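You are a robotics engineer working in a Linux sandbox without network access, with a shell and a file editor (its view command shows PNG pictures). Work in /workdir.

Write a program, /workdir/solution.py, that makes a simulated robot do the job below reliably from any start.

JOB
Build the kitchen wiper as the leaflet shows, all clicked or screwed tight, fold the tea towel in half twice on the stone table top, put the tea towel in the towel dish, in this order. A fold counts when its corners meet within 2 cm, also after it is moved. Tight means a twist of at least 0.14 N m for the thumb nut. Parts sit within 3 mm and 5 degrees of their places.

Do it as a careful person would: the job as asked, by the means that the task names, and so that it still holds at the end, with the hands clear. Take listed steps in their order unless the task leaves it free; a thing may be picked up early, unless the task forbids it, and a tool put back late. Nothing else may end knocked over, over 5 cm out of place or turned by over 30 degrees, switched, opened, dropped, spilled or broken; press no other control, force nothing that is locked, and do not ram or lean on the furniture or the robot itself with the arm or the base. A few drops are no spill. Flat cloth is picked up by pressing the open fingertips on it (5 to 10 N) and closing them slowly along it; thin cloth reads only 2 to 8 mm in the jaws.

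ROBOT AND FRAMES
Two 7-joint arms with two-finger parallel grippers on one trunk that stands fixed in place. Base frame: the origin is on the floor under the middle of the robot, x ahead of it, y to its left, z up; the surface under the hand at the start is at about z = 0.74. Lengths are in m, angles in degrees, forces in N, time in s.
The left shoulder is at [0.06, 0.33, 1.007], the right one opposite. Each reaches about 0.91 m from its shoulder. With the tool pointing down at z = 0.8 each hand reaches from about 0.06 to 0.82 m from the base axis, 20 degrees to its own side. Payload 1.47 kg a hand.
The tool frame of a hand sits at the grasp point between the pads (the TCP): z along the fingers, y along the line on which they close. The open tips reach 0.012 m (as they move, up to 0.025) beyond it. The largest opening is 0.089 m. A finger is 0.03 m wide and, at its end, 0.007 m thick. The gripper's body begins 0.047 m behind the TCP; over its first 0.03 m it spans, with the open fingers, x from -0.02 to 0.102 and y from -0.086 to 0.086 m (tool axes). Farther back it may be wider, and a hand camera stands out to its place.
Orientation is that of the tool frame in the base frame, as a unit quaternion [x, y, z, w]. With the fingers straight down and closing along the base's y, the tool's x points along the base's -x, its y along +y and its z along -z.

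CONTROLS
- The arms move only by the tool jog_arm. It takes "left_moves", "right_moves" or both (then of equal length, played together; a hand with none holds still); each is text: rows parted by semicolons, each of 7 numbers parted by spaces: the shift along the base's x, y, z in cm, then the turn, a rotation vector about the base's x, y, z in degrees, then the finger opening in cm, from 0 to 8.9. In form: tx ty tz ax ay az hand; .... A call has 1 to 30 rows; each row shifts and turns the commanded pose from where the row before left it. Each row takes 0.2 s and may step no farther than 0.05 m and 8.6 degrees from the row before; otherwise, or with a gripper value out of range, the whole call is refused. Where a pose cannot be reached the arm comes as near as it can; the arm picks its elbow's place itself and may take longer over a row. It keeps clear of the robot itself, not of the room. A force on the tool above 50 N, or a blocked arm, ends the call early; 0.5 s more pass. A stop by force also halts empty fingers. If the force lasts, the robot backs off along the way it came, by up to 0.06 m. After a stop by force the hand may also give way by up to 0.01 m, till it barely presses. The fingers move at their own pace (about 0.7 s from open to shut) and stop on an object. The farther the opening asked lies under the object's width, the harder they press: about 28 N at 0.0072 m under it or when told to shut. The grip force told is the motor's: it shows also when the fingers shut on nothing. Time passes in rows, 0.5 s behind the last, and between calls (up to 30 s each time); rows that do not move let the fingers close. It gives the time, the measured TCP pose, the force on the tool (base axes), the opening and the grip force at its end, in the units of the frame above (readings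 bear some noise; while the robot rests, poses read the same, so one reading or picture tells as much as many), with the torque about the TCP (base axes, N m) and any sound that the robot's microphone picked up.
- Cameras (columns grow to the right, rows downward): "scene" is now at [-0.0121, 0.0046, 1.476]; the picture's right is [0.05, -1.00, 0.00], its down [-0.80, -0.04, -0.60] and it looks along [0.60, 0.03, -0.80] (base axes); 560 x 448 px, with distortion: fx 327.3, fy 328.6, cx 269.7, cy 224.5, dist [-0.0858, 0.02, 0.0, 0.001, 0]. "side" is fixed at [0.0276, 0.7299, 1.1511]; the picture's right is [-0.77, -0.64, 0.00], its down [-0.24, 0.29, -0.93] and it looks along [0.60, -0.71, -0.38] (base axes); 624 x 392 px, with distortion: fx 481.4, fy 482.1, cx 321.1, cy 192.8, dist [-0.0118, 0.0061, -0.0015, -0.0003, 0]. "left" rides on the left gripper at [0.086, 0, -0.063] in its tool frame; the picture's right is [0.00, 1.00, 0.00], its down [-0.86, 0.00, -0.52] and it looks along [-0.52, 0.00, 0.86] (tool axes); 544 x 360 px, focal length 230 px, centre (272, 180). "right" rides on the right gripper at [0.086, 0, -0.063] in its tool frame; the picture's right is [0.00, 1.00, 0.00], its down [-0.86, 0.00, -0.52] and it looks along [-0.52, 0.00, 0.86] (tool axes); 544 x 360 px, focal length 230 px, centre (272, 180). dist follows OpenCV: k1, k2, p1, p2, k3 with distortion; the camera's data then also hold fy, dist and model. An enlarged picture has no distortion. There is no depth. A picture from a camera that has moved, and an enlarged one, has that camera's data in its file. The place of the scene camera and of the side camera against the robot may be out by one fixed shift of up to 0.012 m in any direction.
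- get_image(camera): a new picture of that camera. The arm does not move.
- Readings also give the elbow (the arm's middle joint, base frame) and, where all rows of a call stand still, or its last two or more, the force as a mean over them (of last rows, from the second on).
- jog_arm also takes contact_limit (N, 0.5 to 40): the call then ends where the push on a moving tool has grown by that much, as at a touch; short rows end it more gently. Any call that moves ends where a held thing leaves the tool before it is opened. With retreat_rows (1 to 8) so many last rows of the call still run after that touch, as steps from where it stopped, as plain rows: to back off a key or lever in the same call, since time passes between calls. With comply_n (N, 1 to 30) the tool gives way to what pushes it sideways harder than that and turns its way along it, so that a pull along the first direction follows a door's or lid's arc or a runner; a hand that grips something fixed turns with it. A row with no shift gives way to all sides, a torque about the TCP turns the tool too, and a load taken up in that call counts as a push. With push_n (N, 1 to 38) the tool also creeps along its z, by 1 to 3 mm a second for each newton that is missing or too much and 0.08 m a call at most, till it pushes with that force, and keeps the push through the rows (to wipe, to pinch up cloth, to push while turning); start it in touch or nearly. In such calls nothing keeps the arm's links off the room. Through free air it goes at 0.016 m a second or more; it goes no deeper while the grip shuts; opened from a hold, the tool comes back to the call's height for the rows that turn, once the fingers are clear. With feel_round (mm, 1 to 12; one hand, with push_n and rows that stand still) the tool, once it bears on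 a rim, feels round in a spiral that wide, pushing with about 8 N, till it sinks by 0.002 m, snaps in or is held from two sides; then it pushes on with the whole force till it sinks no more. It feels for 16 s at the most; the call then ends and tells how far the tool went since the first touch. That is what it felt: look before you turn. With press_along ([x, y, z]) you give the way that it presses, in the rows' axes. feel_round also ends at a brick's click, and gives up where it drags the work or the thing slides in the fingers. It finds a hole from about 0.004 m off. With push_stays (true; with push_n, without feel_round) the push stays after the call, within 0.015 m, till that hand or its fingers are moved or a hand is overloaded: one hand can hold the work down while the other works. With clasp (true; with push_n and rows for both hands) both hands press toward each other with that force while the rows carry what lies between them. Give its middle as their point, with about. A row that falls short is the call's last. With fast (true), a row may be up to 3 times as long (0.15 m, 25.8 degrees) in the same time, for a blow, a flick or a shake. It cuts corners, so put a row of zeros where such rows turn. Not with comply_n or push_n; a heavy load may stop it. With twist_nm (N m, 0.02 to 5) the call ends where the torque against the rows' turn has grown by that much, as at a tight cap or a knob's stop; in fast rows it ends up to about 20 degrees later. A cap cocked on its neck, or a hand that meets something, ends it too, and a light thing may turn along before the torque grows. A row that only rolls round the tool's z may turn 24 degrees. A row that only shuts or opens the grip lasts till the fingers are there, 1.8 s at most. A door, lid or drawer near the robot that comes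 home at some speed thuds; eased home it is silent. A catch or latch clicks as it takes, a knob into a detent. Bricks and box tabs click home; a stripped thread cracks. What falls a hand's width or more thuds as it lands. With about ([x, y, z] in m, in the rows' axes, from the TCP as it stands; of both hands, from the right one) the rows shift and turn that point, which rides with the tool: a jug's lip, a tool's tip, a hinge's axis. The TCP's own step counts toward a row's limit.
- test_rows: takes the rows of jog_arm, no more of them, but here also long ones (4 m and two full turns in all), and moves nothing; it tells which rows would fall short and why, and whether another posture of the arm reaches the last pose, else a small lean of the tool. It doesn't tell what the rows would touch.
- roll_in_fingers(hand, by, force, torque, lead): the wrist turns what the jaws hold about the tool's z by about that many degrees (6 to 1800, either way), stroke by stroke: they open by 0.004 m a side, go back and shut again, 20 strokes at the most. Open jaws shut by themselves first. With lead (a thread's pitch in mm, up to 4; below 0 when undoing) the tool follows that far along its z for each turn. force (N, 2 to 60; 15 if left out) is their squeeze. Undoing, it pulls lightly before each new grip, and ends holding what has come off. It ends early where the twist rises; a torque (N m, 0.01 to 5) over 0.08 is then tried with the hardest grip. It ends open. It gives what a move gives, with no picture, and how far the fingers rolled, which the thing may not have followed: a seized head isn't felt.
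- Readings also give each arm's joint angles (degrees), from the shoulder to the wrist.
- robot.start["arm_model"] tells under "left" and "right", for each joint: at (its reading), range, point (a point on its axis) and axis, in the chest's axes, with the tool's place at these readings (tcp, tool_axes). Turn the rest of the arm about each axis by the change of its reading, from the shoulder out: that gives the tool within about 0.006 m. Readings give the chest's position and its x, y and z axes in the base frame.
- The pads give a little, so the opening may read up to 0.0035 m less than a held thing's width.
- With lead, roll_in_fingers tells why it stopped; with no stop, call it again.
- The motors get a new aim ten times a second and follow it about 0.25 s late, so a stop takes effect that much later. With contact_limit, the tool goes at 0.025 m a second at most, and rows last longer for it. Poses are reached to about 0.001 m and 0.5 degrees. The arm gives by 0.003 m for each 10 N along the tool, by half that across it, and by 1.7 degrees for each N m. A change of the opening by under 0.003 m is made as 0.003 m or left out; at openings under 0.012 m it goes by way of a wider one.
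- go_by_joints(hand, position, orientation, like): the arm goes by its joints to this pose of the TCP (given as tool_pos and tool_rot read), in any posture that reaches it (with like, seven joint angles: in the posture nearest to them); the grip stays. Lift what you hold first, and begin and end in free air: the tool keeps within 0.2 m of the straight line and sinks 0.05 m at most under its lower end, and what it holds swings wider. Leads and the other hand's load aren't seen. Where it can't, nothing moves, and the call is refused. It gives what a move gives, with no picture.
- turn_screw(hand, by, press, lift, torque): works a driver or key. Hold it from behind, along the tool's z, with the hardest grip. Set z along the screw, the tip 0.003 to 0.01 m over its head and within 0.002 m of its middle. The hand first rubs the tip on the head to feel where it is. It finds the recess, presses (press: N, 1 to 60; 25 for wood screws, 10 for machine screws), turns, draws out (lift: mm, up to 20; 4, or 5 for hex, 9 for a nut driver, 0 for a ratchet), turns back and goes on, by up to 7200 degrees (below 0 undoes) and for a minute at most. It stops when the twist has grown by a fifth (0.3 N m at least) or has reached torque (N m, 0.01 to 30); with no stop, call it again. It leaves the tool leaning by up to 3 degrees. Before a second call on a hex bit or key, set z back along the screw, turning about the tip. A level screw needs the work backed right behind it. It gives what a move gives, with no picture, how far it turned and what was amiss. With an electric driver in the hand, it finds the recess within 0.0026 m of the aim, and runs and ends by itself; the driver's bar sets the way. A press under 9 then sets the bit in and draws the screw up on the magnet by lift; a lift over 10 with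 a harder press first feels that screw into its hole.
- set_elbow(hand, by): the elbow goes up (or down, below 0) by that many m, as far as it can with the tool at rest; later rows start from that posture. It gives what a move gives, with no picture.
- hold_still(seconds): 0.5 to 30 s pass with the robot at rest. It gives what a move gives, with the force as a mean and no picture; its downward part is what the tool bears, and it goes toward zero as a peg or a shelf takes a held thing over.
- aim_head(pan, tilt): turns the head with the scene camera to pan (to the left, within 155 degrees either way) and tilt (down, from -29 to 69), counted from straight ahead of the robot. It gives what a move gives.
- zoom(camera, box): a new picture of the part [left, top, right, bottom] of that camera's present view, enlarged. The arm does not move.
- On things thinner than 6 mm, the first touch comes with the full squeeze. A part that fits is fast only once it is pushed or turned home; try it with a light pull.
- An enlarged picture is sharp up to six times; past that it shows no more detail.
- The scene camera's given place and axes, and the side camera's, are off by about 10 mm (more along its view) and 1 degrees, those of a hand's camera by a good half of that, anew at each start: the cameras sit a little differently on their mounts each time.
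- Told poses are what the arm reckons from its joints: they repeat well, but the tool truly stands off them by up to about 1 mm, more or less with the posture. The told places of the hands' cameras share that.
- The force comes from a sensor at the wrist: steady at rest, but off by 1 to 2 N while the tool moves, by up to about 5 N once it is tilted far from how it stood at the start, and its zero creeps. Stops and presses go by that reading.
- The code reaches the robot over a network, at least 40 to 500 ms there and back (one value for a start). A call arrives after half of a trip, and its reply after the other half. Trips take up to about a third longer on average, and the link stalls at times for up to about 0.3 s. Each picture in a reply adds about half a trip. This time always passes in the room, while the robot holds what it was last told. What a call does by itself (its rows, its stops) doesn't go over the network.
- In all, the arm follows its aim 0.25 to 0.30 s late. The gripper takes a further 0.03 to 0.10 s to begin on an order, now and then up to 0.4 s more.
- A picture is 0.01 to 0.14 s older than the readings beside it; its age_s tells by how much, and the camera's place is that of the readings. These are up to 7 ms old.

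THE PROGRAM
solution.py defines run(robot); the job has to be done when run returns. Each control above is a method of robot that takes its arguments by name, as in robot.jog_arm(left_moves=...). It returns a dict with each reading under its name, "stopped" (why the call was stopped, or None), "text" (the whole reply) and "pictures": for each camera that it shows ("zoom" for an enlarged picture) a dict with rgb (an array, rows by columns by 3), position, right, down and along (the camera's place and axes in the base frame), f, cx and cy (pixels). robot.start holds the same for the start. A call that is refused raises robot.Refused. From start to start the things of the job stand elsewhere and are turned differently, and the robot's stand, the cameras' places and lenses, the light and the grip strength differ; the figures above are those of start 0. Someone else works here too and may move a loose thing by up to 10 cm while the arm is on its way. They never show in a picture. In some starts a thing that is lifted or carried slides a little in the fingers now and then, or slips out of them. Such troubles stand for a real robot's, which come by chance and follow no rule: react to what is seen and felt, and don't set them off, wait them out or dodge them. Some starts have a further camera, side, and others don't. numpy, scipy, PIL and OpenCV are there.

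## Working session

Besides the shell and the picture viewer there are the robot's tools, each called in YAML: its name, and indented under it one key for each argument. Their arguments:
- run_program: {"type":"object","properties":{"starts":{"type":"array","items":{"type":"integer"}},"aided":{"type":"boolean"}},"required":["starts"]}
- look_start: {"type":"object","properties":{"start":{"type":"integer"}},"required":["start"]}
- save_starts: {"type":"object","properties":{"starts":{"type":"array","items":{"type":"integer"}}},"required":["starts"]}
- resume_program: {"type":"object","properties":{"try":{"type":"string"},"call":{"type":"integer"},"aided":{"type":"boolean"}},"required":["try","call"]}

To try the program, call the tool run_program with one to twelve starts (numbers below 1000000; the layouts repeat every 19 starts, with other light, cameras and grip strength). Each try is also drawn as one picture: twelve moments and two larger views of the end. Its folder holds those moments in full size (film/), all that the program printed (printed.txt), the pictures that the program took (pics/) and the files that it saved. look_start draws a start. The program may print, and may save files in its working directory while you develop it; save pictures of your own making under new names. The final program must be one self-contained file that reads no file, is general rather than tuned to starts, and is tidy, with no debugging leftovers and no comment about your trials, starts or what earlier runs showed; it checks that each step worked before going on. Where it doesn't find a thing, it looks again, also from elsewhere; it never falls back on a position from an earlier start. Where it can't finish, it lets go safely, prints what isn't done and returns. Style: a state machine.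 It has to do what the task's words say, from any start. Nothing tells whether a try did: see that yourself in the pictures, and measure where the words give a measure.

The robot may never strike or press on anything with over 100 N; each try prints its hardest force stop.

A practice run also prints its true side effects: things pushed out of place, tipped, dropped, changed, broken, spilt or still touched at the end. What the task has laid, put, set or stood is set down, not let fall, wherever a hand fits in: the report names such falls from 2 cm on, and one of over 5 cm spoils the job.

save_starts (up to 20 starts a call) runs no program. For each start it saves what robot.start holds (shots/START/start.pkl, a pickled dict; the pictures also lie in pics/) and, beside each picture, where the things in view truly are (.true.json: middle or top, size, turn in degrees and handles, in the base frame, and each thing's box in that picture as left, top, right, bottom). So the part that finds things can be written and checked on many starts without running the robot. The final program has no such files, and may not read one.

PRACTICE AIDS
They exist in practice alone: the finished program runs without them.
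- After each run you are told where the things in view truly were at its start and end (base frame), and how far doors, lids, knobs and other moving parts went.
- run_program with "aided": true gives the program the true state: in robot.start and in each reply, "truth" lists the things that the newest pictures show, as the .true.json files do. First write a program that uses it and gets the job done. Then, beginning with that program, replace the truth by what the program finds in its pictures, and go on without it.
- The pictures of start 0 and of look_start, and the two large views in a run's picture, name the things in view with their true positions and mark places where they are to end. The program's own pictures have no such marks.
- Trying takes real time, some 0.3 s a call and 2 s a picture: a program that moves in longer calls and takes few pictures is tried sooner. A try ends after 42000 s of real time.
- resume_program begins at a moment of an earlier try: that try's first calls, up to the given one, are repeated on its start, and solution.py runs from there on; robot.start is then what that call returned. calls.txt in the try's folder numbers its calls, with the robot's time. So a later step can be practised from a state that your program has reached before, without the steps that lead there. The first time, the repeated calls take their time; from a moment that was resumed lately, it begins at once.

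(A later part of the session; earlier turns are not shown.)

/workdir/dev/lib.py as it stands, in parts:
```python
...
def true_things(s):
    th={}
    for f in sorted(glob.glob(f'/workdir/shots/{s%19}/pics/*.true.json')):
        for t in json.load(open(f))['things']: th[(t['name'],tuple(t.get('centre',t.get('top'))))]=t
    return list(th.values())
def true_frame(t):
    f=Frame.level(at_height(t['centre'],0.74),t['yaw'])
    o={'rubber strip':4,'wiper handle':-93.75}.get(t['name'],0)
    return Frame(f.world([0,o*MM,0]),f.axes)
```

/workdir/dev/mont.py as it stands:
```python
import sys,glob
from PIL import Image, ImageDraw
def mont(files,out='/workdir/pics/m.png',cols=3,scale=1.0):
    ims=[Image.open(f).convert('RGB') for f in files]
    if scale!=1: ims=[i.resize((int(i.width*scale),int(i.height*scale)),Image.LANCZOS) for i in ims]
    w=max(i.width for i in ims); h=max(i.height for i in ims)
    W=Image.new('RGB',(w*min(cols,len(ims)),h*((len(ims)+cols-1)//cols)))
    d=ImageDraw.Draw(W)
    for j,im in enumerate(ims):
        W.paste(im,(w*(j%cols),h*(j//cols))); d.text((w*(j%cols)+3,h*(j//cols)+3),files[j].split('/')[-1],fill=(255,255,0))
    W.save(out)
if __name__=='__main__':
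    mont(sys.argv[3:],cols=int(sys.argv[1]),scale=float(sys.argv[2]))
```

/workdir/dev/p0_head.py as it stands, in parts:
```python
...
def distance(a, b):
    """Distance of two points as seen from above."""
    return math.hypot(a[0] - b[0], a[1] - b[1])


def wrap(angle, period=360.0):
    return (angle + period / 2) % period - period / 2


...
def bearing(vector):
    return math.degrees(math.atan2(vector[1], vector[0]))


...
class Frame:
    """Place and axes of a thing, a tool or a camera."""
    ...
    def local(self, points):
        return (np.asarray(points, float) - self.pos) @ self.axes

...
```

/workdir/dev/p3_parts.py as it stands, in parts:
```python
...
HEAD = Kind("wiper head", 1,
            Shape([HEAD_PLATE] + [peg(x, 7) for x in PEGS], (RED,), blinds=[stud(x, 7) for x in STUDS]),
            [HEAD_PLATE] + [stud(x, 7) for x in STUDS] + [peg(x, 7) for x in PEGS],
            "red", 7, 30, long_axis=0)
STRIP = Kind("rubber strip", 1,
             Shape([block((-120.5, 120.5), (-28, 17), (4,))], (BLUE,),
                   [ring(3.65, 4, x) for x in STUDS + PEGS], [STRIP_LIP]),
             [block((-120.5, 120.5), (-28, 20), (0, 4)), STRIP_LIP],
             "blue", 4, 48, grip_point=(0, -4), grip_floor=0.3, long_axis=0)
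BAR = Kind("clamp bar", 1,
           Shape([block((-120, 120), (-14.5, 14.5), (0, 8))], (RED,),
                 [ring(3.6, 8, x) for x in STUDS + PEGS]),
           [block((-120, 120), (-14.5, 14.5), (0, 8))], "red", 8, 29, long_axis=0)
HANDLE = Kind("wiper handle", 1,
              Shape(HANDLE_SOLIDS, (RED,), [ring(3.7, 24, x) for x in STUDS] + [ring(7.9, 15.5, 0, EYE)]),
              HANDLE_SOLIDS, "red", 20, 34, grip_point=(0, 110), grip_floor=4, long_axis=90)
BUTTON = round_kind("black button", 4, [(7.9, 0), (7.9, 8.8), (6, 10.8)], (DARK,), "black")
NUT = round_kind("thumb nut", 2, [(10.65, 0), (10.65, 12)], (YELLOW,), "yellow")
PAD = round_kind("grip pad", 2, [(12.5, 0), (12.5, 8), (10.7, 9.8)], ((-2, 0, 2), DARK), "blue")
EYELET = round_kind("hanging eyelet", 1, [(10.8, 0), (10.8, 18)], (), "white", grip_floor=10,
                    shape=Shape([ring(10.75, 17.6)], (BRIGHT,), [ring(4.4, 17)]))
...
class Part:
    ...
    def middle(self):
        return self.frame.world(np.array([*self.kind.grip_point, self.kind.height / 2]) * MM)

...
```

run_program:
  starts: [16,4,12,18]
  aided: true

```text
start 16: the program ran to its end; ended at 40 s after 17 calls; force stops 0; side effects: green towel is still touched; picture: runs/007_start16/film.png
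truly, at the start (base frame, m): wiper head middle [0.45, 0.135, 0.757], turned -90.0 degrees; rubber strip middle [0.38, 0.081, 0.746], turned -83.0 degrees; clamp bar middle [0.63, 0.113, 0.744], turned -94.0 degrees; wiper handle middle [0.503, 0.353, 0.754], turned -90.0 degrees; black button middle [0.355, 0.54, 0.745], turned -107.0 degrees; black button middle [0.357, 0.403, 0.745], turned 57.0 degrees; black button middle [0.556, 0.456, 0.745], turned 22.0 degrees; black button middle [0.388, 0.476, 0.745], turned 69.0 degrees; thumb nut middle [0.349, 0.28, 0.746], turned 142.0 degrees; thumb nut middle [0.514, 0.075, 0.746], turned 85.0 degrees; grip pad middle [0.621, -0.039, 0.745], turned 74.0 degrees; grip pad middle [0.562, 0.107, 0.745], turned 92.0 degrees; hanging eyelet middle [0.559, 0.222, 0.749], turned 80.0 degrees; tea towel middle [0.545, -0.135, 0.755], its own corners [[0.497, -0.034, 0.741], [0.465, -0.105, 0.741], [0.609, -0.286, 0.741], [0.666, -0.107, 0.741]], 41% lying open; stone table top top [0.64, 0.0, 0.74], turned -90.0 degrees; towel dish top [0.495, -0.45, 0.744], turned -111.0 degrees
truly, at the end (base frame, m): wiper head middle [0.45, 0.135, 0.757], turned -90.0 degrees; rubber strip middle [0.38, 0.081, 0.746], turned -83.0 degrees; clamp bar middle [0.63, 0.113, 0.744], turned -94.0 degrees; wiper handle middle [0.503, 0.353, 0.754], turned -90.0 degrees; black button middle [0.355, 0.54, 0.745], turned -107.0 degrees; black button middle [0.357, 0.403, 0.745], turned 57.0 degrees; black button middle [0.556, 0.456, 0.745], turned 22.0 degrees; black button middle [0.388, 0.476, 0.745], turned 69.0 degrees; thumb nut middle [0.349, 0.28, 0.746], turned 142.0 degrees; thumb nut middle [0.514, 0.075, 0.746], turned 85.0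 degrees; grip pad middle [0.621, -0.039, 0.745], turned 74.0 degrees; grip pad middle [0.562, 0.107, 0.745], turned 92.0 degrees; hanging eyelet middle [0.559, 0.222, 0.749], turned 80.0 degrees; tea towel middle [0.532, -0.102, 1.017], its own corners [[0.557, -0.061, 0.827], [0.518, -0.153, 0.885], [0.553, -0.174, 1.148], [0.572, -0.084, 0.994]], 11% lying open; stone table top top [0.64, 0.0, 0.74], turned -90.0 degrees; towel dish top [0.495, -0.45, 0.744], turned -111.0 degrees
yaw 112.96922512754321
touch t 21.4 [ 0.5985 -0.2624  0.7663] F [ 0.5 -0.6  1.8] T [0.05, 0.05, 0.0] g 0.0405 0.1 right joints allow a turn about the tool's z of: [140.0, -290.0] | stopped in row 2 (right hand): the force on the tool changed by as much as was asked; the commanded pose now lies on the row's line, as far along as the tool got
push t 23.5 [ 0.5994 -0.2628  0.7662] F [-1.3 -0.4  7.2] T [-0.03, 0.17, -0.01] g 0.0372 1.5 right joints allow a turn about the tool's z of: [140.0, -290.0]
close t 25.4 [ 0.5998 -0.263   0.7669] F [-0.3 -0.1  6.7] T [-0.02, 0.2, -0.01] g 0.0285 0.9 right joints allow a turn about the tool's z of: [140.0, -290.0]
close t 27.0 [ 0.5998 -0.2633  0.7671] F [-1.2 -0.8  7.8] T [-0.01, 0.17, 0.0] g 0.0189 1.2 right joints allow a turn about the tool's z of: [140.0, -290.0]
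close t 28.4 [ 0.5996 -0.2635  0.767 ] F [-1.2 -0.7  7.1] T [0.03, 0.13, 0.0] g 0.0096 0.4 right joints allow a turn about the tool's z of: [140.0, -290.0]
close t 34.4 [ 0.5996 -0.2634  0.7666] F [-0.8 -0.4  5.7] T [0.03, 0.05, -0.01] g 0.0024 7.9 right joints allow a turn about the tool's z of: [140.0, -290.0]
lift t 35.6 [ 0.598  -0.2628  0.8132] F [-0.4 -0.4 -0.4] T [0.05, -0.06, 0.0] g 0.0024 8.0 
high t 39.6 [ 0.5436 -0.1337  1.1961] F [-0.1 -0.3 -0.4] T [0.03, -0.02, 0.0] g 0.0024 8.0 
[{'name': 'tea towel', 'centre': [0.533, -0.104, 1.017], 'corners': [[0.569, -0.056, 1.002], [0.495, -0.053, 0.877], [0.489, -0.143, 1.134], [0.553, -0.174, 1.148]], 'top_z': 1.184, 'own_corners': [[0.564, -0.065, 0.827], [0.511, -0.157, 0.886], [0.553, -0.174, 1.148], [0.578, -0.089, 0.995]], 'lies_open': 0.11}]

start 4: the program ran to its end; ended at 36 s after 17 calls; force stops 0; side effects: green towel is still touched; picture: runs/007_start4/film.png
truly, at the start (base frame, m): wiper head middle [0.558, 0.114, 0.757], turned -83.0 degrees; rubber strip middle [0.426, 0.118, 0.746], turned -89.0 degrees; clamp bar middle [0.715, 0.243, 0.744], turned 83.0 degrees; wiper handle middle [0.553, 0.381, 0.754], turned -79.0 degrees; black button middle [0.571, 0.474, 0.745], turned 122.0 degrees; black button middle [0.578, 0.556, 0.745], turned 140.0 degrees; black button middle [0.473, 0.282, 0.745], turned -49.0 degrees; black button middle [0.816, 0.242, 0.745], turned 91.0 degrees; thumb nut middle [0.778, 0.163, 0.746], turned 134.0 degrees; thumb nut middle [0.641, 0.158, 0.746], turned -105.0 degrees; grip pad middle [0.721, 0.058, 0.745], turned 46.0 degrees; grip pad middle [0.641, -0.015, 0.745], turned 100.0 degrees; hanging eyelet middle [0.531,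 0.555, 0.749], turned 177.0 degrees; tea towel middle [0.654, -0.125, 0.755], its own corners [[0.601, -0.039, 0.741], [0.57, -0.086, 0.741], [0.709, -0.267, 0.741], [0.703, -0.141, 0.759]], 38% lying open; stone table top top [0.74, 0.0, 0.74], turned -90.0 degrees; towel dish top [0.697, -0.456, 0.744], turned -106.0 degrees
truly, at the end (base frame, m): wiper head middle [0.558, 0.114, 0.757], turned -83.0 degrees; rubber strip middle [0.426, 0.118, 0.746], turned -89.0 degrees; clamp bar middle [0.715, 0.243, 0.744], turned 83.0 degrees; wiper handle middle [0.553, 0.381, 0.754], turned -79.0 degrees; black button middle [0.571, 0.474, 0.745], turned 122.0 degrees; black button middle [0.578, 0.556, 0.745], turned 140.0 degrees; black button middle [0.473, 0.282, 0.745], turned -49.0 degrees; black button middle [0.816, 0.242, 0.745], turned 91.0 degrees; thumb nut middle [0.778, 0.163, 0.746], turned 134.0 degrees; thumb nut middle [0.641, 0.158, 0.746], turned -105.0 degrees; grip pad middle [0.721, 0.058, 0.745], turned 46.0 degrees; grip pad middle [0.641, -0.015, 0.745], turned 100.0 degrees; hanging eyelet middle [0.531, 0.555, 0.749], turned 177.0 degrees; tea towel middle [0.653, -0.137, 0.928], its own corners [[0.603, -0.149, 0.745], [0.676, -0.146, 0.803], [0.677, -0.201, 1.037], [0.657, -0.192, 0.899]], 10% lying open; stone table top top [0.74, 0.0, 0.74], turned -90.0 degrees; towel dish top [0.697, -0.456, 0.744], turned -106.0 degrees
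yaw 111.17257861942954
touch t 21.7 [ 0.7    -0.2439  0.7674] F [ 0.2 -0.1  1.8] T [-0.01, 0.01, 0.01] g 0.0402 0.1 right joints allow a turn about the tool's z of: [120.0, -280.0] | stopped in row 2 (right hand): the force on the tool changed by as much as was asked; the commanded pose now lies on the row's line, as far along as the tool got
push t 23.3 [ 0.7004 -0.2437  0.7669] F [-1.  -0.2  7.2] T [-0.14, 0.14, -0.01] g 0.0406 0.8 right joints allow a turn about the tool's z of: [120.0, -280.0]
close t 25.5 [ 0.7005 -0.244   0.7681] F [-0.6 -0.5  6. ] T [-0.09, -0.02, -0.01] g 0.0285 0.6 right joints allow a turn about the tool's z of: [120.0, -280.0]
close t 27.1 [ 0.7006 -0.2441  0.7682] F [-1.  -1.2  6.7] T [-0.1, 0.05, -0.01] g 0.0179 0.9 right joints allow a turn about the tool's z of: [120.0, -280.0]
close t 28.5 [ 0.7003 -0.2435  0.7681] F [-1.2 -0.4  6.3] T [-0.07, -0.01, -0.02] g 0.0086 1.0 right joints allow a turn about the tool's z of: [120.0, -280.0]
close t 30.4 [ 0.7011 -0.2434  0.7676] F [-1.3 -0.2  7.2] T [-0.12, 0.01, -0.03] g 0.0023 28.0 right joints allow a turn about the tool's z of: [120.0, -280.0]
lift t 31.6 [ 0.6994 -0.2442  0.8124] F [-0.5 -0.1 -0.4] T [0.01, -0.06, -0.01] g 0.0023 28.3 
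high t 35.1 [ 0.6653 -0.1564  1.0988] F [ 0.   0.1 -0.2] T [-0.01, -0.01, -0.02] g 0.0023 28.2 
[{'name': 'tea towel', 'centre': [0.653, -0.133, 0.929], 'corners': [[0.709, -0.095, 0.898], [0.674, -0.07, 0.809], [0.586, -0.145, 0.786], [0.679, -0.201, 1.037]], 'top_z': 1.087, 'own_corners': [[0.61, -0.15, 0.745], [0.665, -0.129, 0.802], [0.679, -0.201, 1.037], [0.679, -0.188, 0.899]], 'lies_open': 0.11}]

start 12: the program ran to its end; ended at 37 s after 17 calls; force stops 0; side effects: green towel is still touched; picture: runs/007_start12/film.png
truly, at the start (base frame, m): wiper head middle [0.472, -0.028, 0.757], turned -91.0 degrees; rubber strip middle [0.385, -0.005, 0.746], turned -87.0 degrees; clamp bar middle [0.578, 0.091, 0.744], turned -97.0 degrees; wiper handle middle [0.505, 0.287, 0.754], turned -87.0 degrees; black button middle [0.535, 0.357, 0.745], turned 157.0 degrees; black button middle [0.457, 0.438, 0.745], turned 96.0 degrees; black button middle [0.365, 0.194, 0.745], turned -179.0 degrees; black button middle [0.441, 0.4, 0.745], turned 10.0 degrees; thumb nut middle [0.765, 0.315, 0.746], turned -172.0 degrees; thumb nut middle [0.54, 0.397, 0.746], turned -106.0 degrees; grip pad middle [0.667, 0.0, 0.745], turned 113.0 degrees; grip pad middle [0.731, 0.224, 0.745], turned -150.0 degrees; hanging eyelet middle [0.665, 0.274, 0.749], turned 126.0 degrees; tea towel middle [0.583, -0.149, 0.756], its own corners [[0.557, -0.076, 0.741], [0.534, -0.114, 0.769], [0.641, -0.301, 0.741], [0.683, -0.105, 0.741]], 37% lying open; stone table top top [0.69, -0.05, 0.74], turned -90.0 degrees; towel dish top [0.555, -0.493, 0.744], turned -86.0 degrees
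truly, at the end (base frame, m): wiper head middle [0.472, -0.028, 0.757], turned -91.0 degrees; rubber strip middle [0.385, -0.005, 0.746], turned -87.0 degrees; clamp bar middle [0.578, 0.091, 0.744], turned -97.0 degrees; wiper handle middle [0.505, 0.287, 0.754], turned -87.0 degrees; black button middle [0.535, 0.357, 0.745], turned 157.0 degrees; black button middle [0.457, 0.438, 0.745], turned 96.0 degrees; black button middle [0.365, 0.194, 0.745], turned -179.0 degrees; black button middle [0.441, 0.4, 0.745], turned 10.0 degrees; thumb nut middle [0.765, 0.315, 0.746], turned -172.0 degrees; thumb nut middle [0.54, 0.397, 0.746], turned -106.0 degrees; grip pad middle [0.667, 0.0, 0.745], turned 113.0 degrees; grip pad middle [0.731, 0.224, 0.745], turned -150.0 degrees; hanging eyelet middle [0.665, 0.274, 0.749], turned 126.0 degrees; tea towel middle [0.577, -0.121, 1.01], its own corners [[0.586, -0.063, 0.819], [0.565, -0.169, 0.87], [0.609, -0.18, 1.155], [0.553, -0.156, 1.001]], 14% lying open; stone table top top [0.69, -0.05, 0.74], turned -90.0 degrees; towel dish top [0.555, -0.493, 0.744], turned -86.0 degrees
yaw 110.88580146069305
touch t 20.2 [ 0.6322 -0.278   0.7675] F [ 0.1 -0.3  1.4] T [0.02, 0.06, -0.01] g 0.04 1.1 right joints allow a turn about the tool's z of: [130.0, -280.0] | stopped in row 2 (right hand): the force on the tool changed by as much as was asked; the commanded pose now lies on the row's line, as far along as the tool got
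push t 21.6 [ 0.6329 -0.278   0.7671] F [-1.   0.   6.6] T [-0.08, 0.11, -0.01] g 0.0404 1.2 right joints allow a turn about the tool's z of: [130.0, -280.0]
close t 23.1 [ 0.6334 -0.2779  0.7679] F [-1.  -0.2  6.7] T [-0.08, 0.14, -0.01] g 0.0291 1.1 right joints allow a turn about the tool's z of: [130.0, -280.0]
close t 24.4 [ 0.6336 -0.278   0.7682] F [-1.1 -0.5  6.9] T [-0.05, 0.09, 0.0] g 0.0196 0.5 right joints allow a turn about the tool's z of: [130.0, -280.0]
close t 25.7 [ 0.633  -0.2784  0.7681] F [-0.9 -1.   6.7] T [-0.05, 0.08, -0.01] g 0.0096 0.2 right joints allow a turn about the tool's z of: [130.0, -280.0]
close t 31.6 [ 0.6335 -0.2776  0.7677] F [-0.4  0.   6.9] T [-0.07, 0.0, 0.0] g 0.0027 10.7 right joints allow a turn about the tool's z of: [130.0, -280.0]
lift t 32.8 [ 0.6318 -0.2782  0.8127] F [0.1 0.1 0. ] T [-0.01, 0.03, -0.01] g 0.0027 10.1 
high t 36.8 [ 0.5831 -0.149   1.2006] F [ 0.1 -0.1 -0.5] T [0.0, 0.02, 0.01] g 0.0027 10.8 
[{'name': 'tea towel', 'centre': [0.582, -0.122, 1.01], 'corners': [[0.659, -0.143, 0.987], [0.559, -0.055, 0.841], [0.534, -0.165, 1.129], [0.647, -0.168, 1.005]], 'top_z': 1.189, 'own_corners': [[0.596, -0.07, 0.818], [0.584, -0.173, 0.871], [0.609, -0.18, 1.155], [0.561, -0.157, 1.0]], 'lies_open': 0.13}]

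start 18: the program ran to its end; ended at 36 s after 17 calls; force stops 0; side effects: green towel is still touched; picture: runs/007_start18/film.png
truly, at the start (base frame, m): wiper head middle [0.462, 0.137, 0.757], turned -94.0 degrees; rubber strip middle [0.362, 0.084, 0.746], turned -98.0 degrees; clamp bar middle [0.626, 0.127, 0.744], turned -95.0 degrees; wiper handle middle [0.365, 0.358, 0.754], turned 83.0 degrees; black button middle [0.534, 0.505, 0.745], turned -64.0 degrees; black button middle [0.322, 0.524, 0.745], turned -104.0 degrees; black button middle [0.703, 0.374, 0.745], turned -15.0 degrees; black button middle [0.705, 0.239, 0.745], turned -72.0 degrees; thumb nut middle [0.45, 0.553, 0.746], turned -97.0 degrees; thumb nut middle [0.445, 0.444, 0.746], turned 38.0 degrees; grip pad middle [0.376, 0.277, 0.745], turned -169.0 degrees; grip pad middle [0.69, 0.176, 0.745], turned -177.0 degrees; hanging eyelet middle [0.7, 0.306, 0.749], turned -42.0 degrees; tea towel middle [0.559, -0.119, 0.754], its own corners [[0.511, -0.022, 0.741], [0.471, -0.084, 0.741], [0.634, -0.244, 0.742], [0.639, -0.157, 0.769]], 41% lying open; stone table top top [0.64, 0.0, 0.74], turned -90.0 degrees; towel dish top [0.569, -0.433, 0.744], turned -93.0 degrees
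truly, at the end (base frame, m): wiper head middle [0.462, 0.137, 0.757], turned -94.0 degrees; rubber strip middle [0.362, 0.084, 0.746], turned -98.0 degrees; clamp bar middle [0.626, 0.127, 0.744], turned -95.0 degrees; wiper handle middle [0.365, 0.358, 0.754], turned 83.0 degrees; black button middle [0.534, 0.505, 0.745], turned -64.0 degrees; black button middle [0.322, 0.524, 0.745], turned -104.0 degrees; black button middle [0.703, 0.374, 0.745], turned -15.0 degrees; black button middle [0.705, 0.239, 0.745], turned -72.0 degrees; thumb nut middle [0.45, 0.553, 0.746], turned -97.0 degrees; thumb nut middle [0.445, 0.444, 0.746], turned 38.0 degrees; grip pad middle [0.376, 0.277, 0.745], turned -169.0 degrees; grip pad middle [0.69, 0.176, 0.745], turned -177.0 degrees; hanging eyelet middle [0.7, 0.306, 0.749], turned -42.0 degrees; tea towel middle [0.546, -0.097, 1.029], its own corners [[0.542, -0.149, 0.85], [0.545, -0.053, 0.89], [0.591, -0.158, 1.147], [0.569, -0.115, 0.999]], 11% lying open; stone table top top [0.64, 0.0, 0.74], turned -90.0 degrees; towel dish top [0.569, -0.433, 0.744], turned -93.0 degrees
yaw 120.96375653207352
touch t 20.1 [ 0.6215 -0.222   0.7669] F [0.  0.1 1.6] T [-0.05, -0.03, 0.01] g 0.04 0.0 right joints allow a turn about the tool's z of: [140.0, -280.0] | stopped in row 2 (right hand): the force on the tool changed by as much as was asked; the commanded pose now lies on the row's line, as far along as the tool got
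push t 21.5 [ 0.6215 -0.222   0.7661] F [-0.6 -0.2  6.6] T [-0.17, 0.11, 0.0] g 0.0403 1.5 right joints allow a turn about the tool's z of: [140.0, -280.0]
close t 22.7 [ 0.6217 -0.2223  0.7672] F [-1.4 -0.5  7.3] T [-0.16, 0.09, -0.01] g 0.0281 0.4 right joints allow a turn about the tool's z of: [140.0, -280.0]
close t 23.9 [ 0.6218 -0.2225  0.7673] F [-1.4 -0.7  6.9] T [-0.13, 0.05, -0.01] g 0.0184 0.8 right joints allow a turn about the tool's z of: [140.0, -280.0]
close t 25.2 [ 0.6219 -0.2225  0.7671] F [-1.6 -0.4  8. ] T [-0.11, 0.06, -0.01] g 0.0097 0.7 right joints allow a turn about the tool's z of: [140.0, -280.0]
close t 31.0 [ 0.6226 -0.2222  0.7664] F [-0.3 -0.2  7.3] T [-0.08, -0.03, 0.0] g 0.0025 10.2 right joints allow a turn about the tool's z of: [140.0, -280.0]
lift t 32.0 [ 0.6208 -0.2228  0.8121] F [-0.1  0.2 -0.2] T [-0.05, -0.02, 0.01] g 0.0025 10.3 
high t 35.6 [ 0.5599 -0.1186  1.1997] F [-0.1  0.1 -0.6] T [-0.02, -0.02, 0.0] g 0.0022 10.6 
[{'name': 'tea towel', 'centre': [0.548, -0.094, 1.029], 'corners': [[0.591, -0.159, 1.147], [0.54, -0.025, 0.902], [0.5, -0.038, 0.905], [0.524, -0.146, 1.134]], 'top_z': 1.188, 'own_corners': [[0.556, -0.136, 0.847], [0.55, -0.053, 0.89], [0.591, -0.159, 1.147], [0.575, -0.113, 0.999]], 'lies_open': 0.1}]
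```

```bash
cd /workdir; ls runs/007_start16/pics runs/007_start16/film; python3 dev/mont.py 3 1 $(for s in 16 4 12 18; do ls runs/007_start$s/pics/*zoom.png | sed -n '1p;2p;4p'; done)
```

```text
runs/007_start16/film:
00_0s.png
01_6s.png
02_6s.png
03_12s.png
04_18s.png
05_24s.png
06_24s.png
07_34s.png
08_40s.png
09_40s.png
10_40s.png
11_40s.png

runs/007_start16/pics:
000_left.json
000_left.png
000_right.json
000_right.png
000_scene.json
000_scene.png
000_side.json
000_side.png
005_zoom.json
005_zoom.png
007_zoom.json
007_zoom.png
010_zoom.json
010_zoom.png
020_zoom.json
020_zoom.png
023_scene.json
023_scene.png
```

View /workdir/pics/m.png

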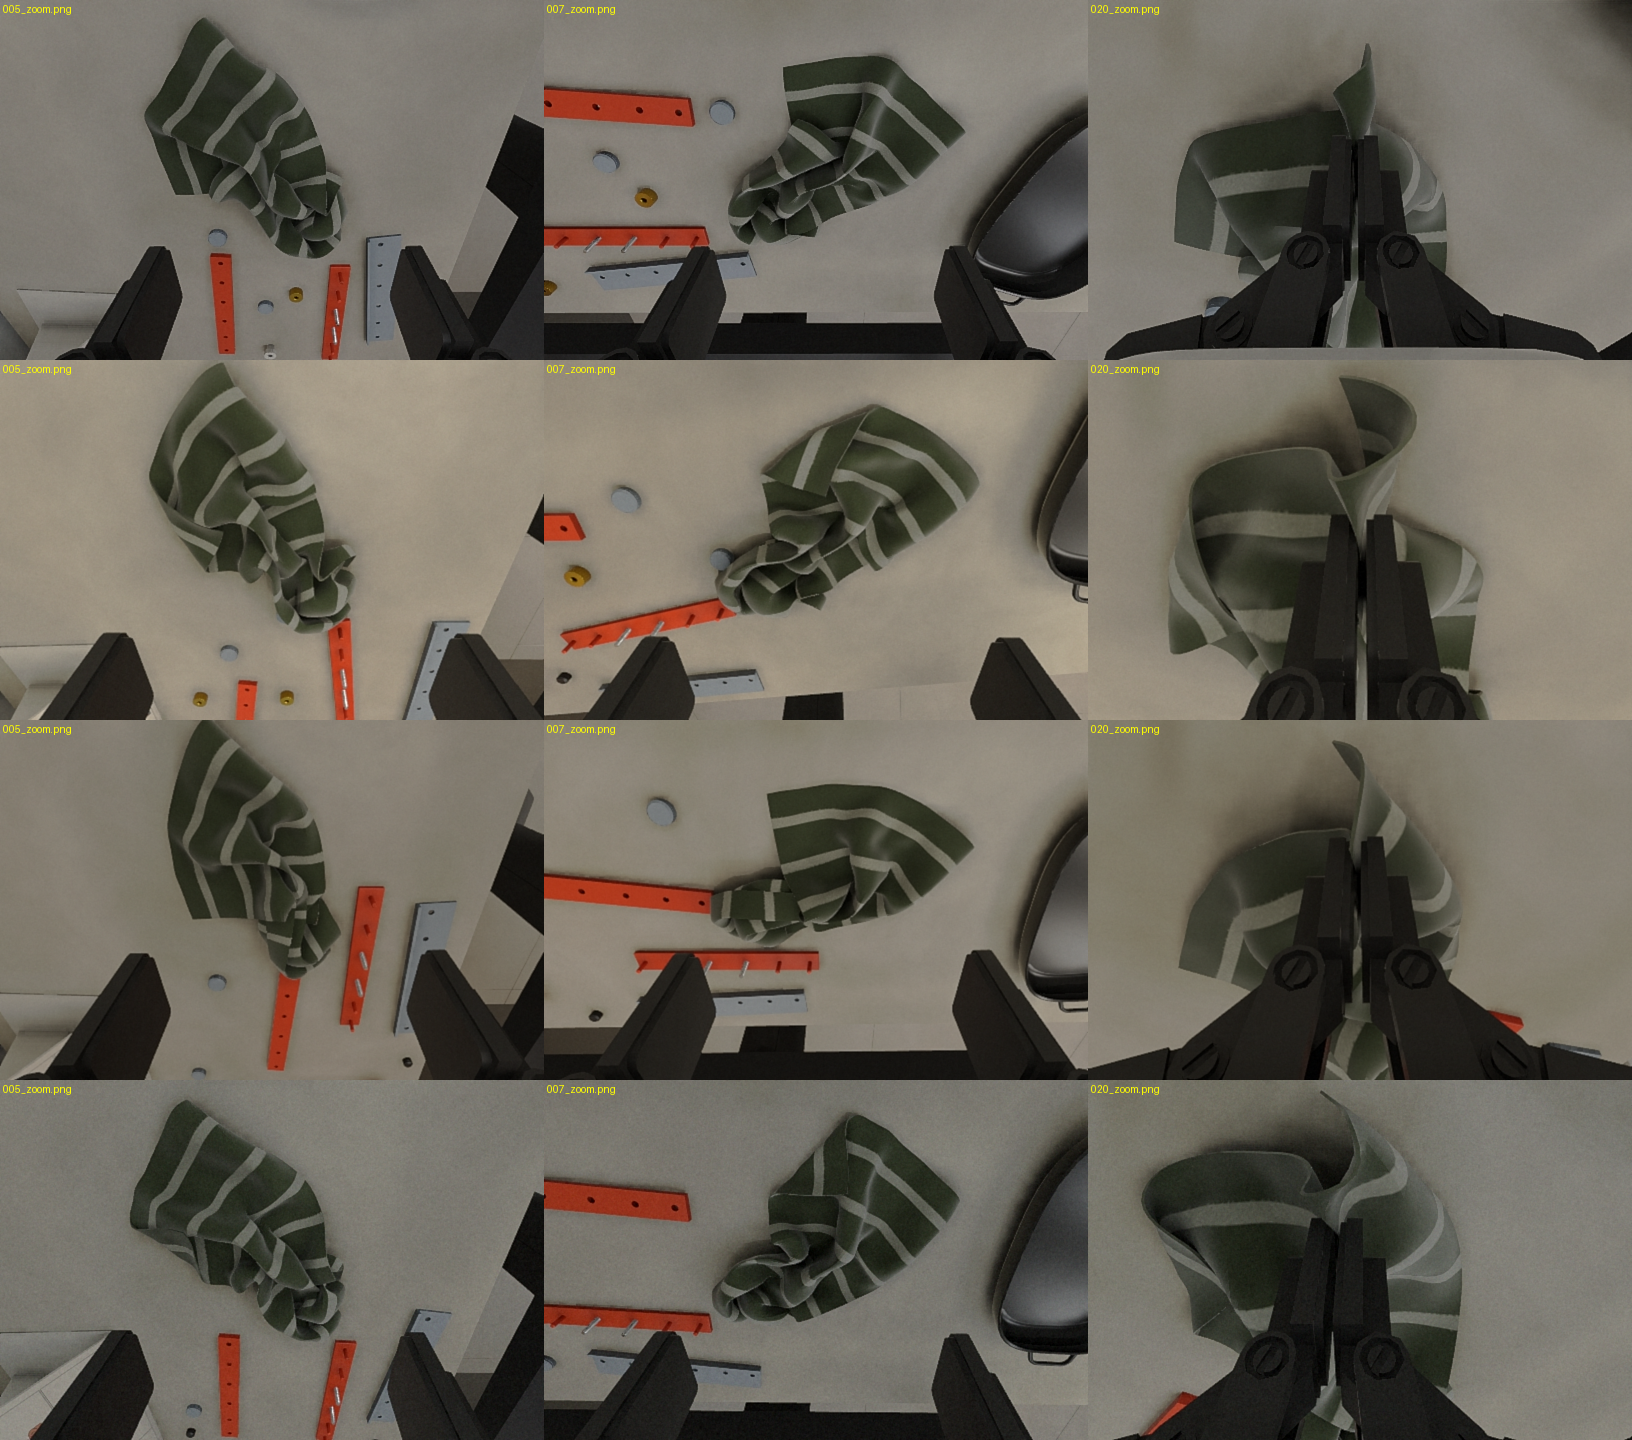

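View /workdir/runs/007_start16/film.png

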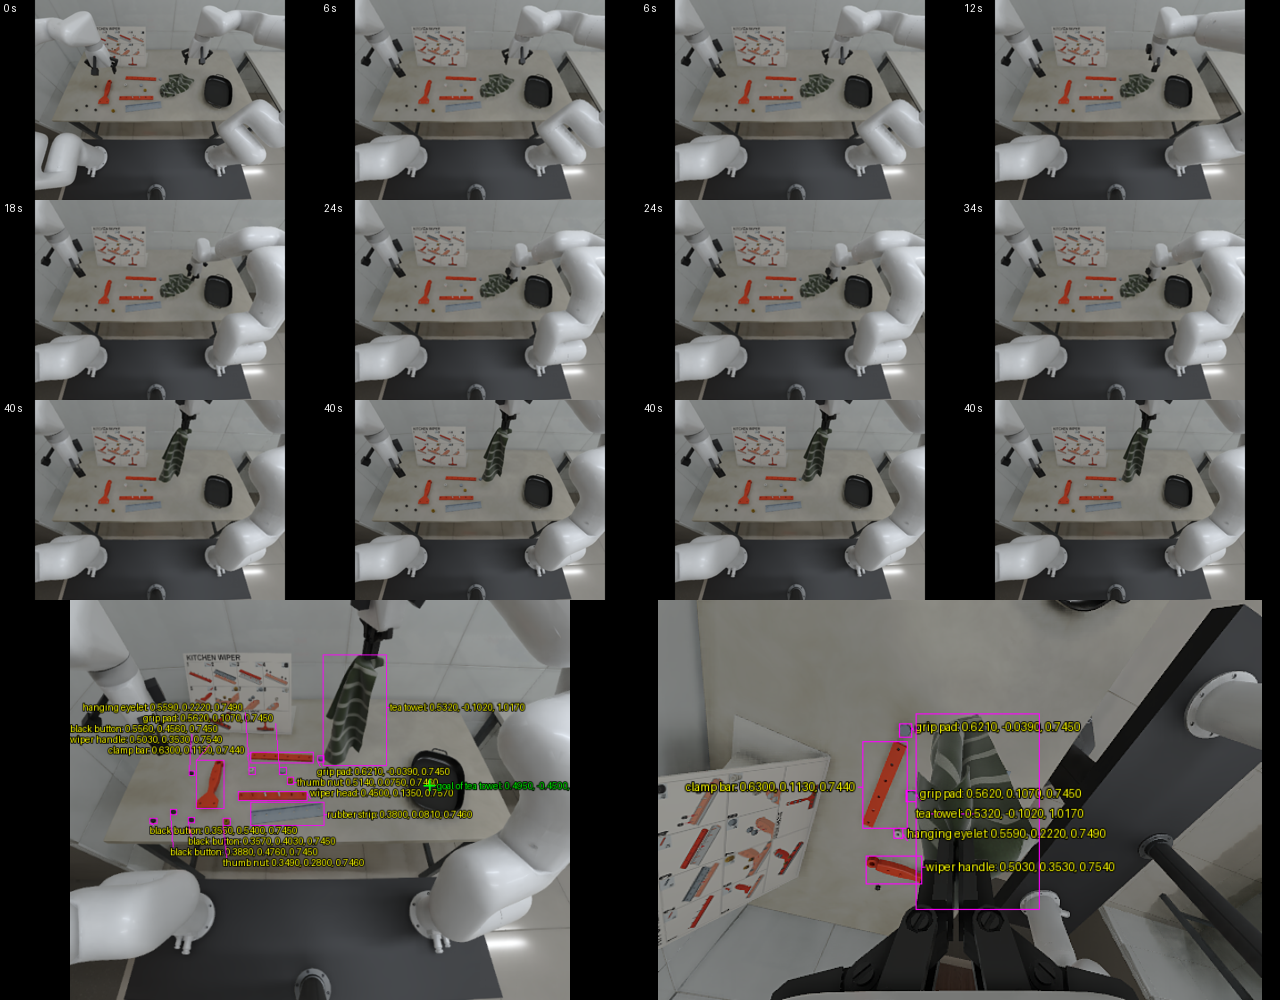

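```bash
cd /workdir
python3 dev/mont.py 3 1 $(ls runs/006_start17/pics/*zoom.png | sed -n '4p;5p;6p;13p;14p;15p;7p;9p;17p')
```

```text
(no output)
```

View /workdir/pics/m.png

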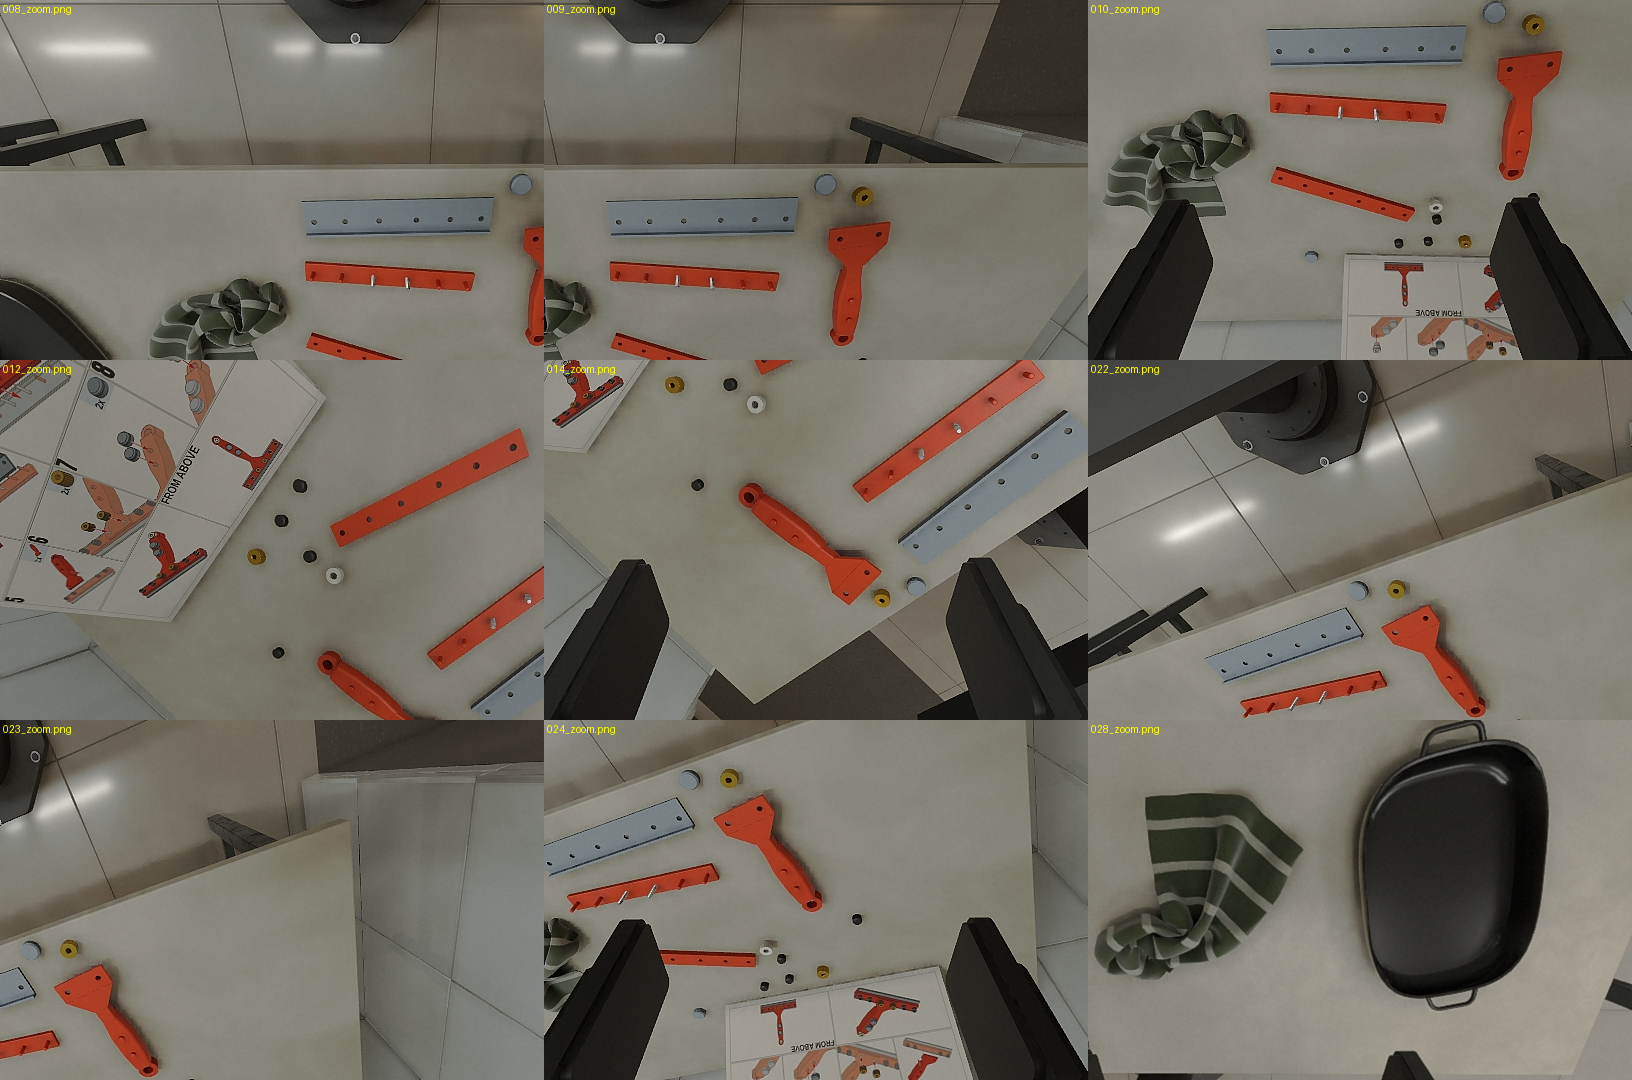

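```bash
cd /workdir/dev; cat > t_a.py <<'E'
from lib import *
S=np.array([0.06,0.33])
for s in range(19):
    T=true_things(s); line=[]
    for k in (HEAD,STRIP,BAR,HANDLE):
        t=[t for t in T if t['name']==k.name]
        if not t: line.append('?'); continue
        p=Part(k,true_frame(t[0])); az=bearing(p.middle[:2]-S)
        line.append('%s %.3f rel%4d'%(k.name.split()[1],distance(p.middle,S),wrap(p.frame.yaw+k.long_axis-az)))
    st=pickle.load(open(f'/workdir/shots/{s}/start.pkl','rb')); pl=st['pictures']['left']
    tool=Frame(np.array(st['left_tool_pos']),Rotation.from_quat(st['left_tool_rot']).as_matrix())
    far=sorted([round(distance(t['centre'],S),2) for t in T if t['name'] in (BUTTON.name,NUT.name,PAD.name,EYELET.name)])
    print(s,' | '.join(line),far[0],far[-2:],pl['f'],pl['rgb'].shape[:2],tool.local(pl['position']).round(3),np.round(st['chest position'],3))
E
python3 t_a.py
```

```text
0 head 0.537 rel -64 | strip 0.494 rel -53 | bar 0.602 rel -65 | handle 0.467 rel   5 0.3 [0.67, 0.74] 230.0 (360, 544) [ 0.085 -0.001 -0.064] [-0.    -0.     1.007]
1 head 0.586 rel -61 | strip 0.498 rel -60 | bar 0.745 rel 112 | handle 0.567 rel   4 0.48 [0.71, 0.77] 230.0 (360, 544) [ 0.085 -0.001 -0.064] [-0.    -0.     1.007]
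2 head 0.505 rel 115 | strip 0.420 rel -56 | bar 0.629 rel 116 | handle 0.457 rel  23 0.32 [0.61, 0.61] 230.0 (360, 544) [ 0.085 -0.001 -0.064] [-0.    -0.     1.007]
3 head 0.420 rel -59 | strip 0.351 rel -59 | bar 0.544 rel -62 | handle 0.415 rel  -2 0.33 [0.63, 0.67] 230.0 (360, 544) [ 0.086 -0.001 -0.064] [ 0.    -0.     1.007]
4 head 0.543 rel -59 | strip 0.423 rel -58 | bar 0.661 rel  90 | handle 0.512 rel   4 0.42 [0.74, 0.76] 230.0 (360, 544) [ 0.085 -0.001 -0.064] [0.    0.    1.007]
5 head 0.464 rel -60 | strip 0.473 rel -22 | bar 0.613 rel -52 | handle 0.386 rel   8 0.32 [0.67, 0.69] 230.0 (360, 544) [ 0.086 -0.001 -0.064] [ 0.    -0.     1.007]
6 head 0.396 rel 129 | strip 0.309 rel -54 | bar 0.553 rel 119 | handle 0.421 rel  -8 0.22 [0.6, 0.62] 230.0 (360, 544) [ 0.085 -0.001 -0.064] [ 0.    -0.     1.007]
7 head 0.584 rel -56 | strip 0.662 rel -32 | bar 0.679 rel 112 | handle 0.532 rel  32 0.37 [0.73, 0.83] 230.0 (360, 544) [ 0.086 -0.001 -0.064] [-0.    -0.     1.007]
8 head 0.460 rel -64 | strip 0.375 rel -67 | bar 0.652 rel 107 | handle 0.471 rel  -2 0.54 [0.69, 0.75] 230.0 (360, 544) [ 0.086 -0.001 -0.064] [-0.     0.     1.007]
9 head 0.601 rel -53 | strip 0.519 rel -50 | bar 0.832 rel  54 | handle 0.455 rel 112 0.38 [0.71, 0.74] 230.0 (360, 544) [ 0.086 -0.001 -0.064] [-0.    -0.     1.007]
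10 head 0.508 rel -58 | strip 0.387 rel -53 | bar 0.678 rel -81 | handle 0.467 rel   5 0.46 [0.59, 0.61] 230.0 (360, 544) [ 0.085 -0.001 -0.064] [ 0.    -0.     1.007]
11 head 0.445 rel -47 | strip 0.289 rel -65 | bar 0.568 rel -48 | handle 0.368 rel -18 0.37 [0.54, 0.58] 230.0 (360, 544) [ 0.085 -0.    -0.064] [ 0.    -0.     1.007]
12 head 0.546 rel -50 | strip 0.467 rel -41 | bar 0.570 rel -72 | handle 0.463 rel   8 0.33 [0.69, 0.71] 230.0 (360, 544) [ 0.085 -0.001 -0.064] [0.    0.    1.007]
13 head 0.531 rel -68 | strip 0.479 rel -56 | bar 0.666 rel-152 | handle 0.513 rel   7 0.35 [0.68, 0.76] 230.0 (360, 544) [ 0.085 -0.    -0.064] [0.    0.    1.007]
14 head 0.724 rel -83 | strip 0.507 rel 141 | bar 0.677 rel -78 | handle 0.554 rel   0 0.36 [0.64, 0.65] 230.0 (360, 544) [ 0.086 -0.001 -0.064] [0.    0.    1.007]
15 head 0.679 rel 119 | strip 0.392 rel -61 | bar 0.562 rel -62 | handle 0.417 rel   3 0.26 [0.63, 0.67] 230.0 (360, 544) [ 0.085 -0.001 -0.064] [-0.     0.     1.007]
16 head 0.436 rel -63 | strip 0.405 rel -45 | bar 0.610 rel -73 | handle 0.460 rel  -2 0.29 [0.55, 0.67] 230.0 (360, 544) [ 0.085 -0.001 -0.064] [-0.     0.     1.007]
17 head 0.533 rel -67 | strip 0.448 rel -57 | bar 0.697 rel -91 | handle 0.510 rel  10 0.35 [0.79, 0.87] 230.0 (360, 544) [ 0.085 -0.001 -0.064] [-0.     0.     1.007]
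18 head 0.446 rel -68 | strip 0.390 rel -58 | bar 0.601 rel -75 | handle 0.290 rel 167 0.32 [0.65, 0.65] 230.0 (360, 544) [ 0.085 -0.001 -0.064] [ 0.    -0.     1.007]
```

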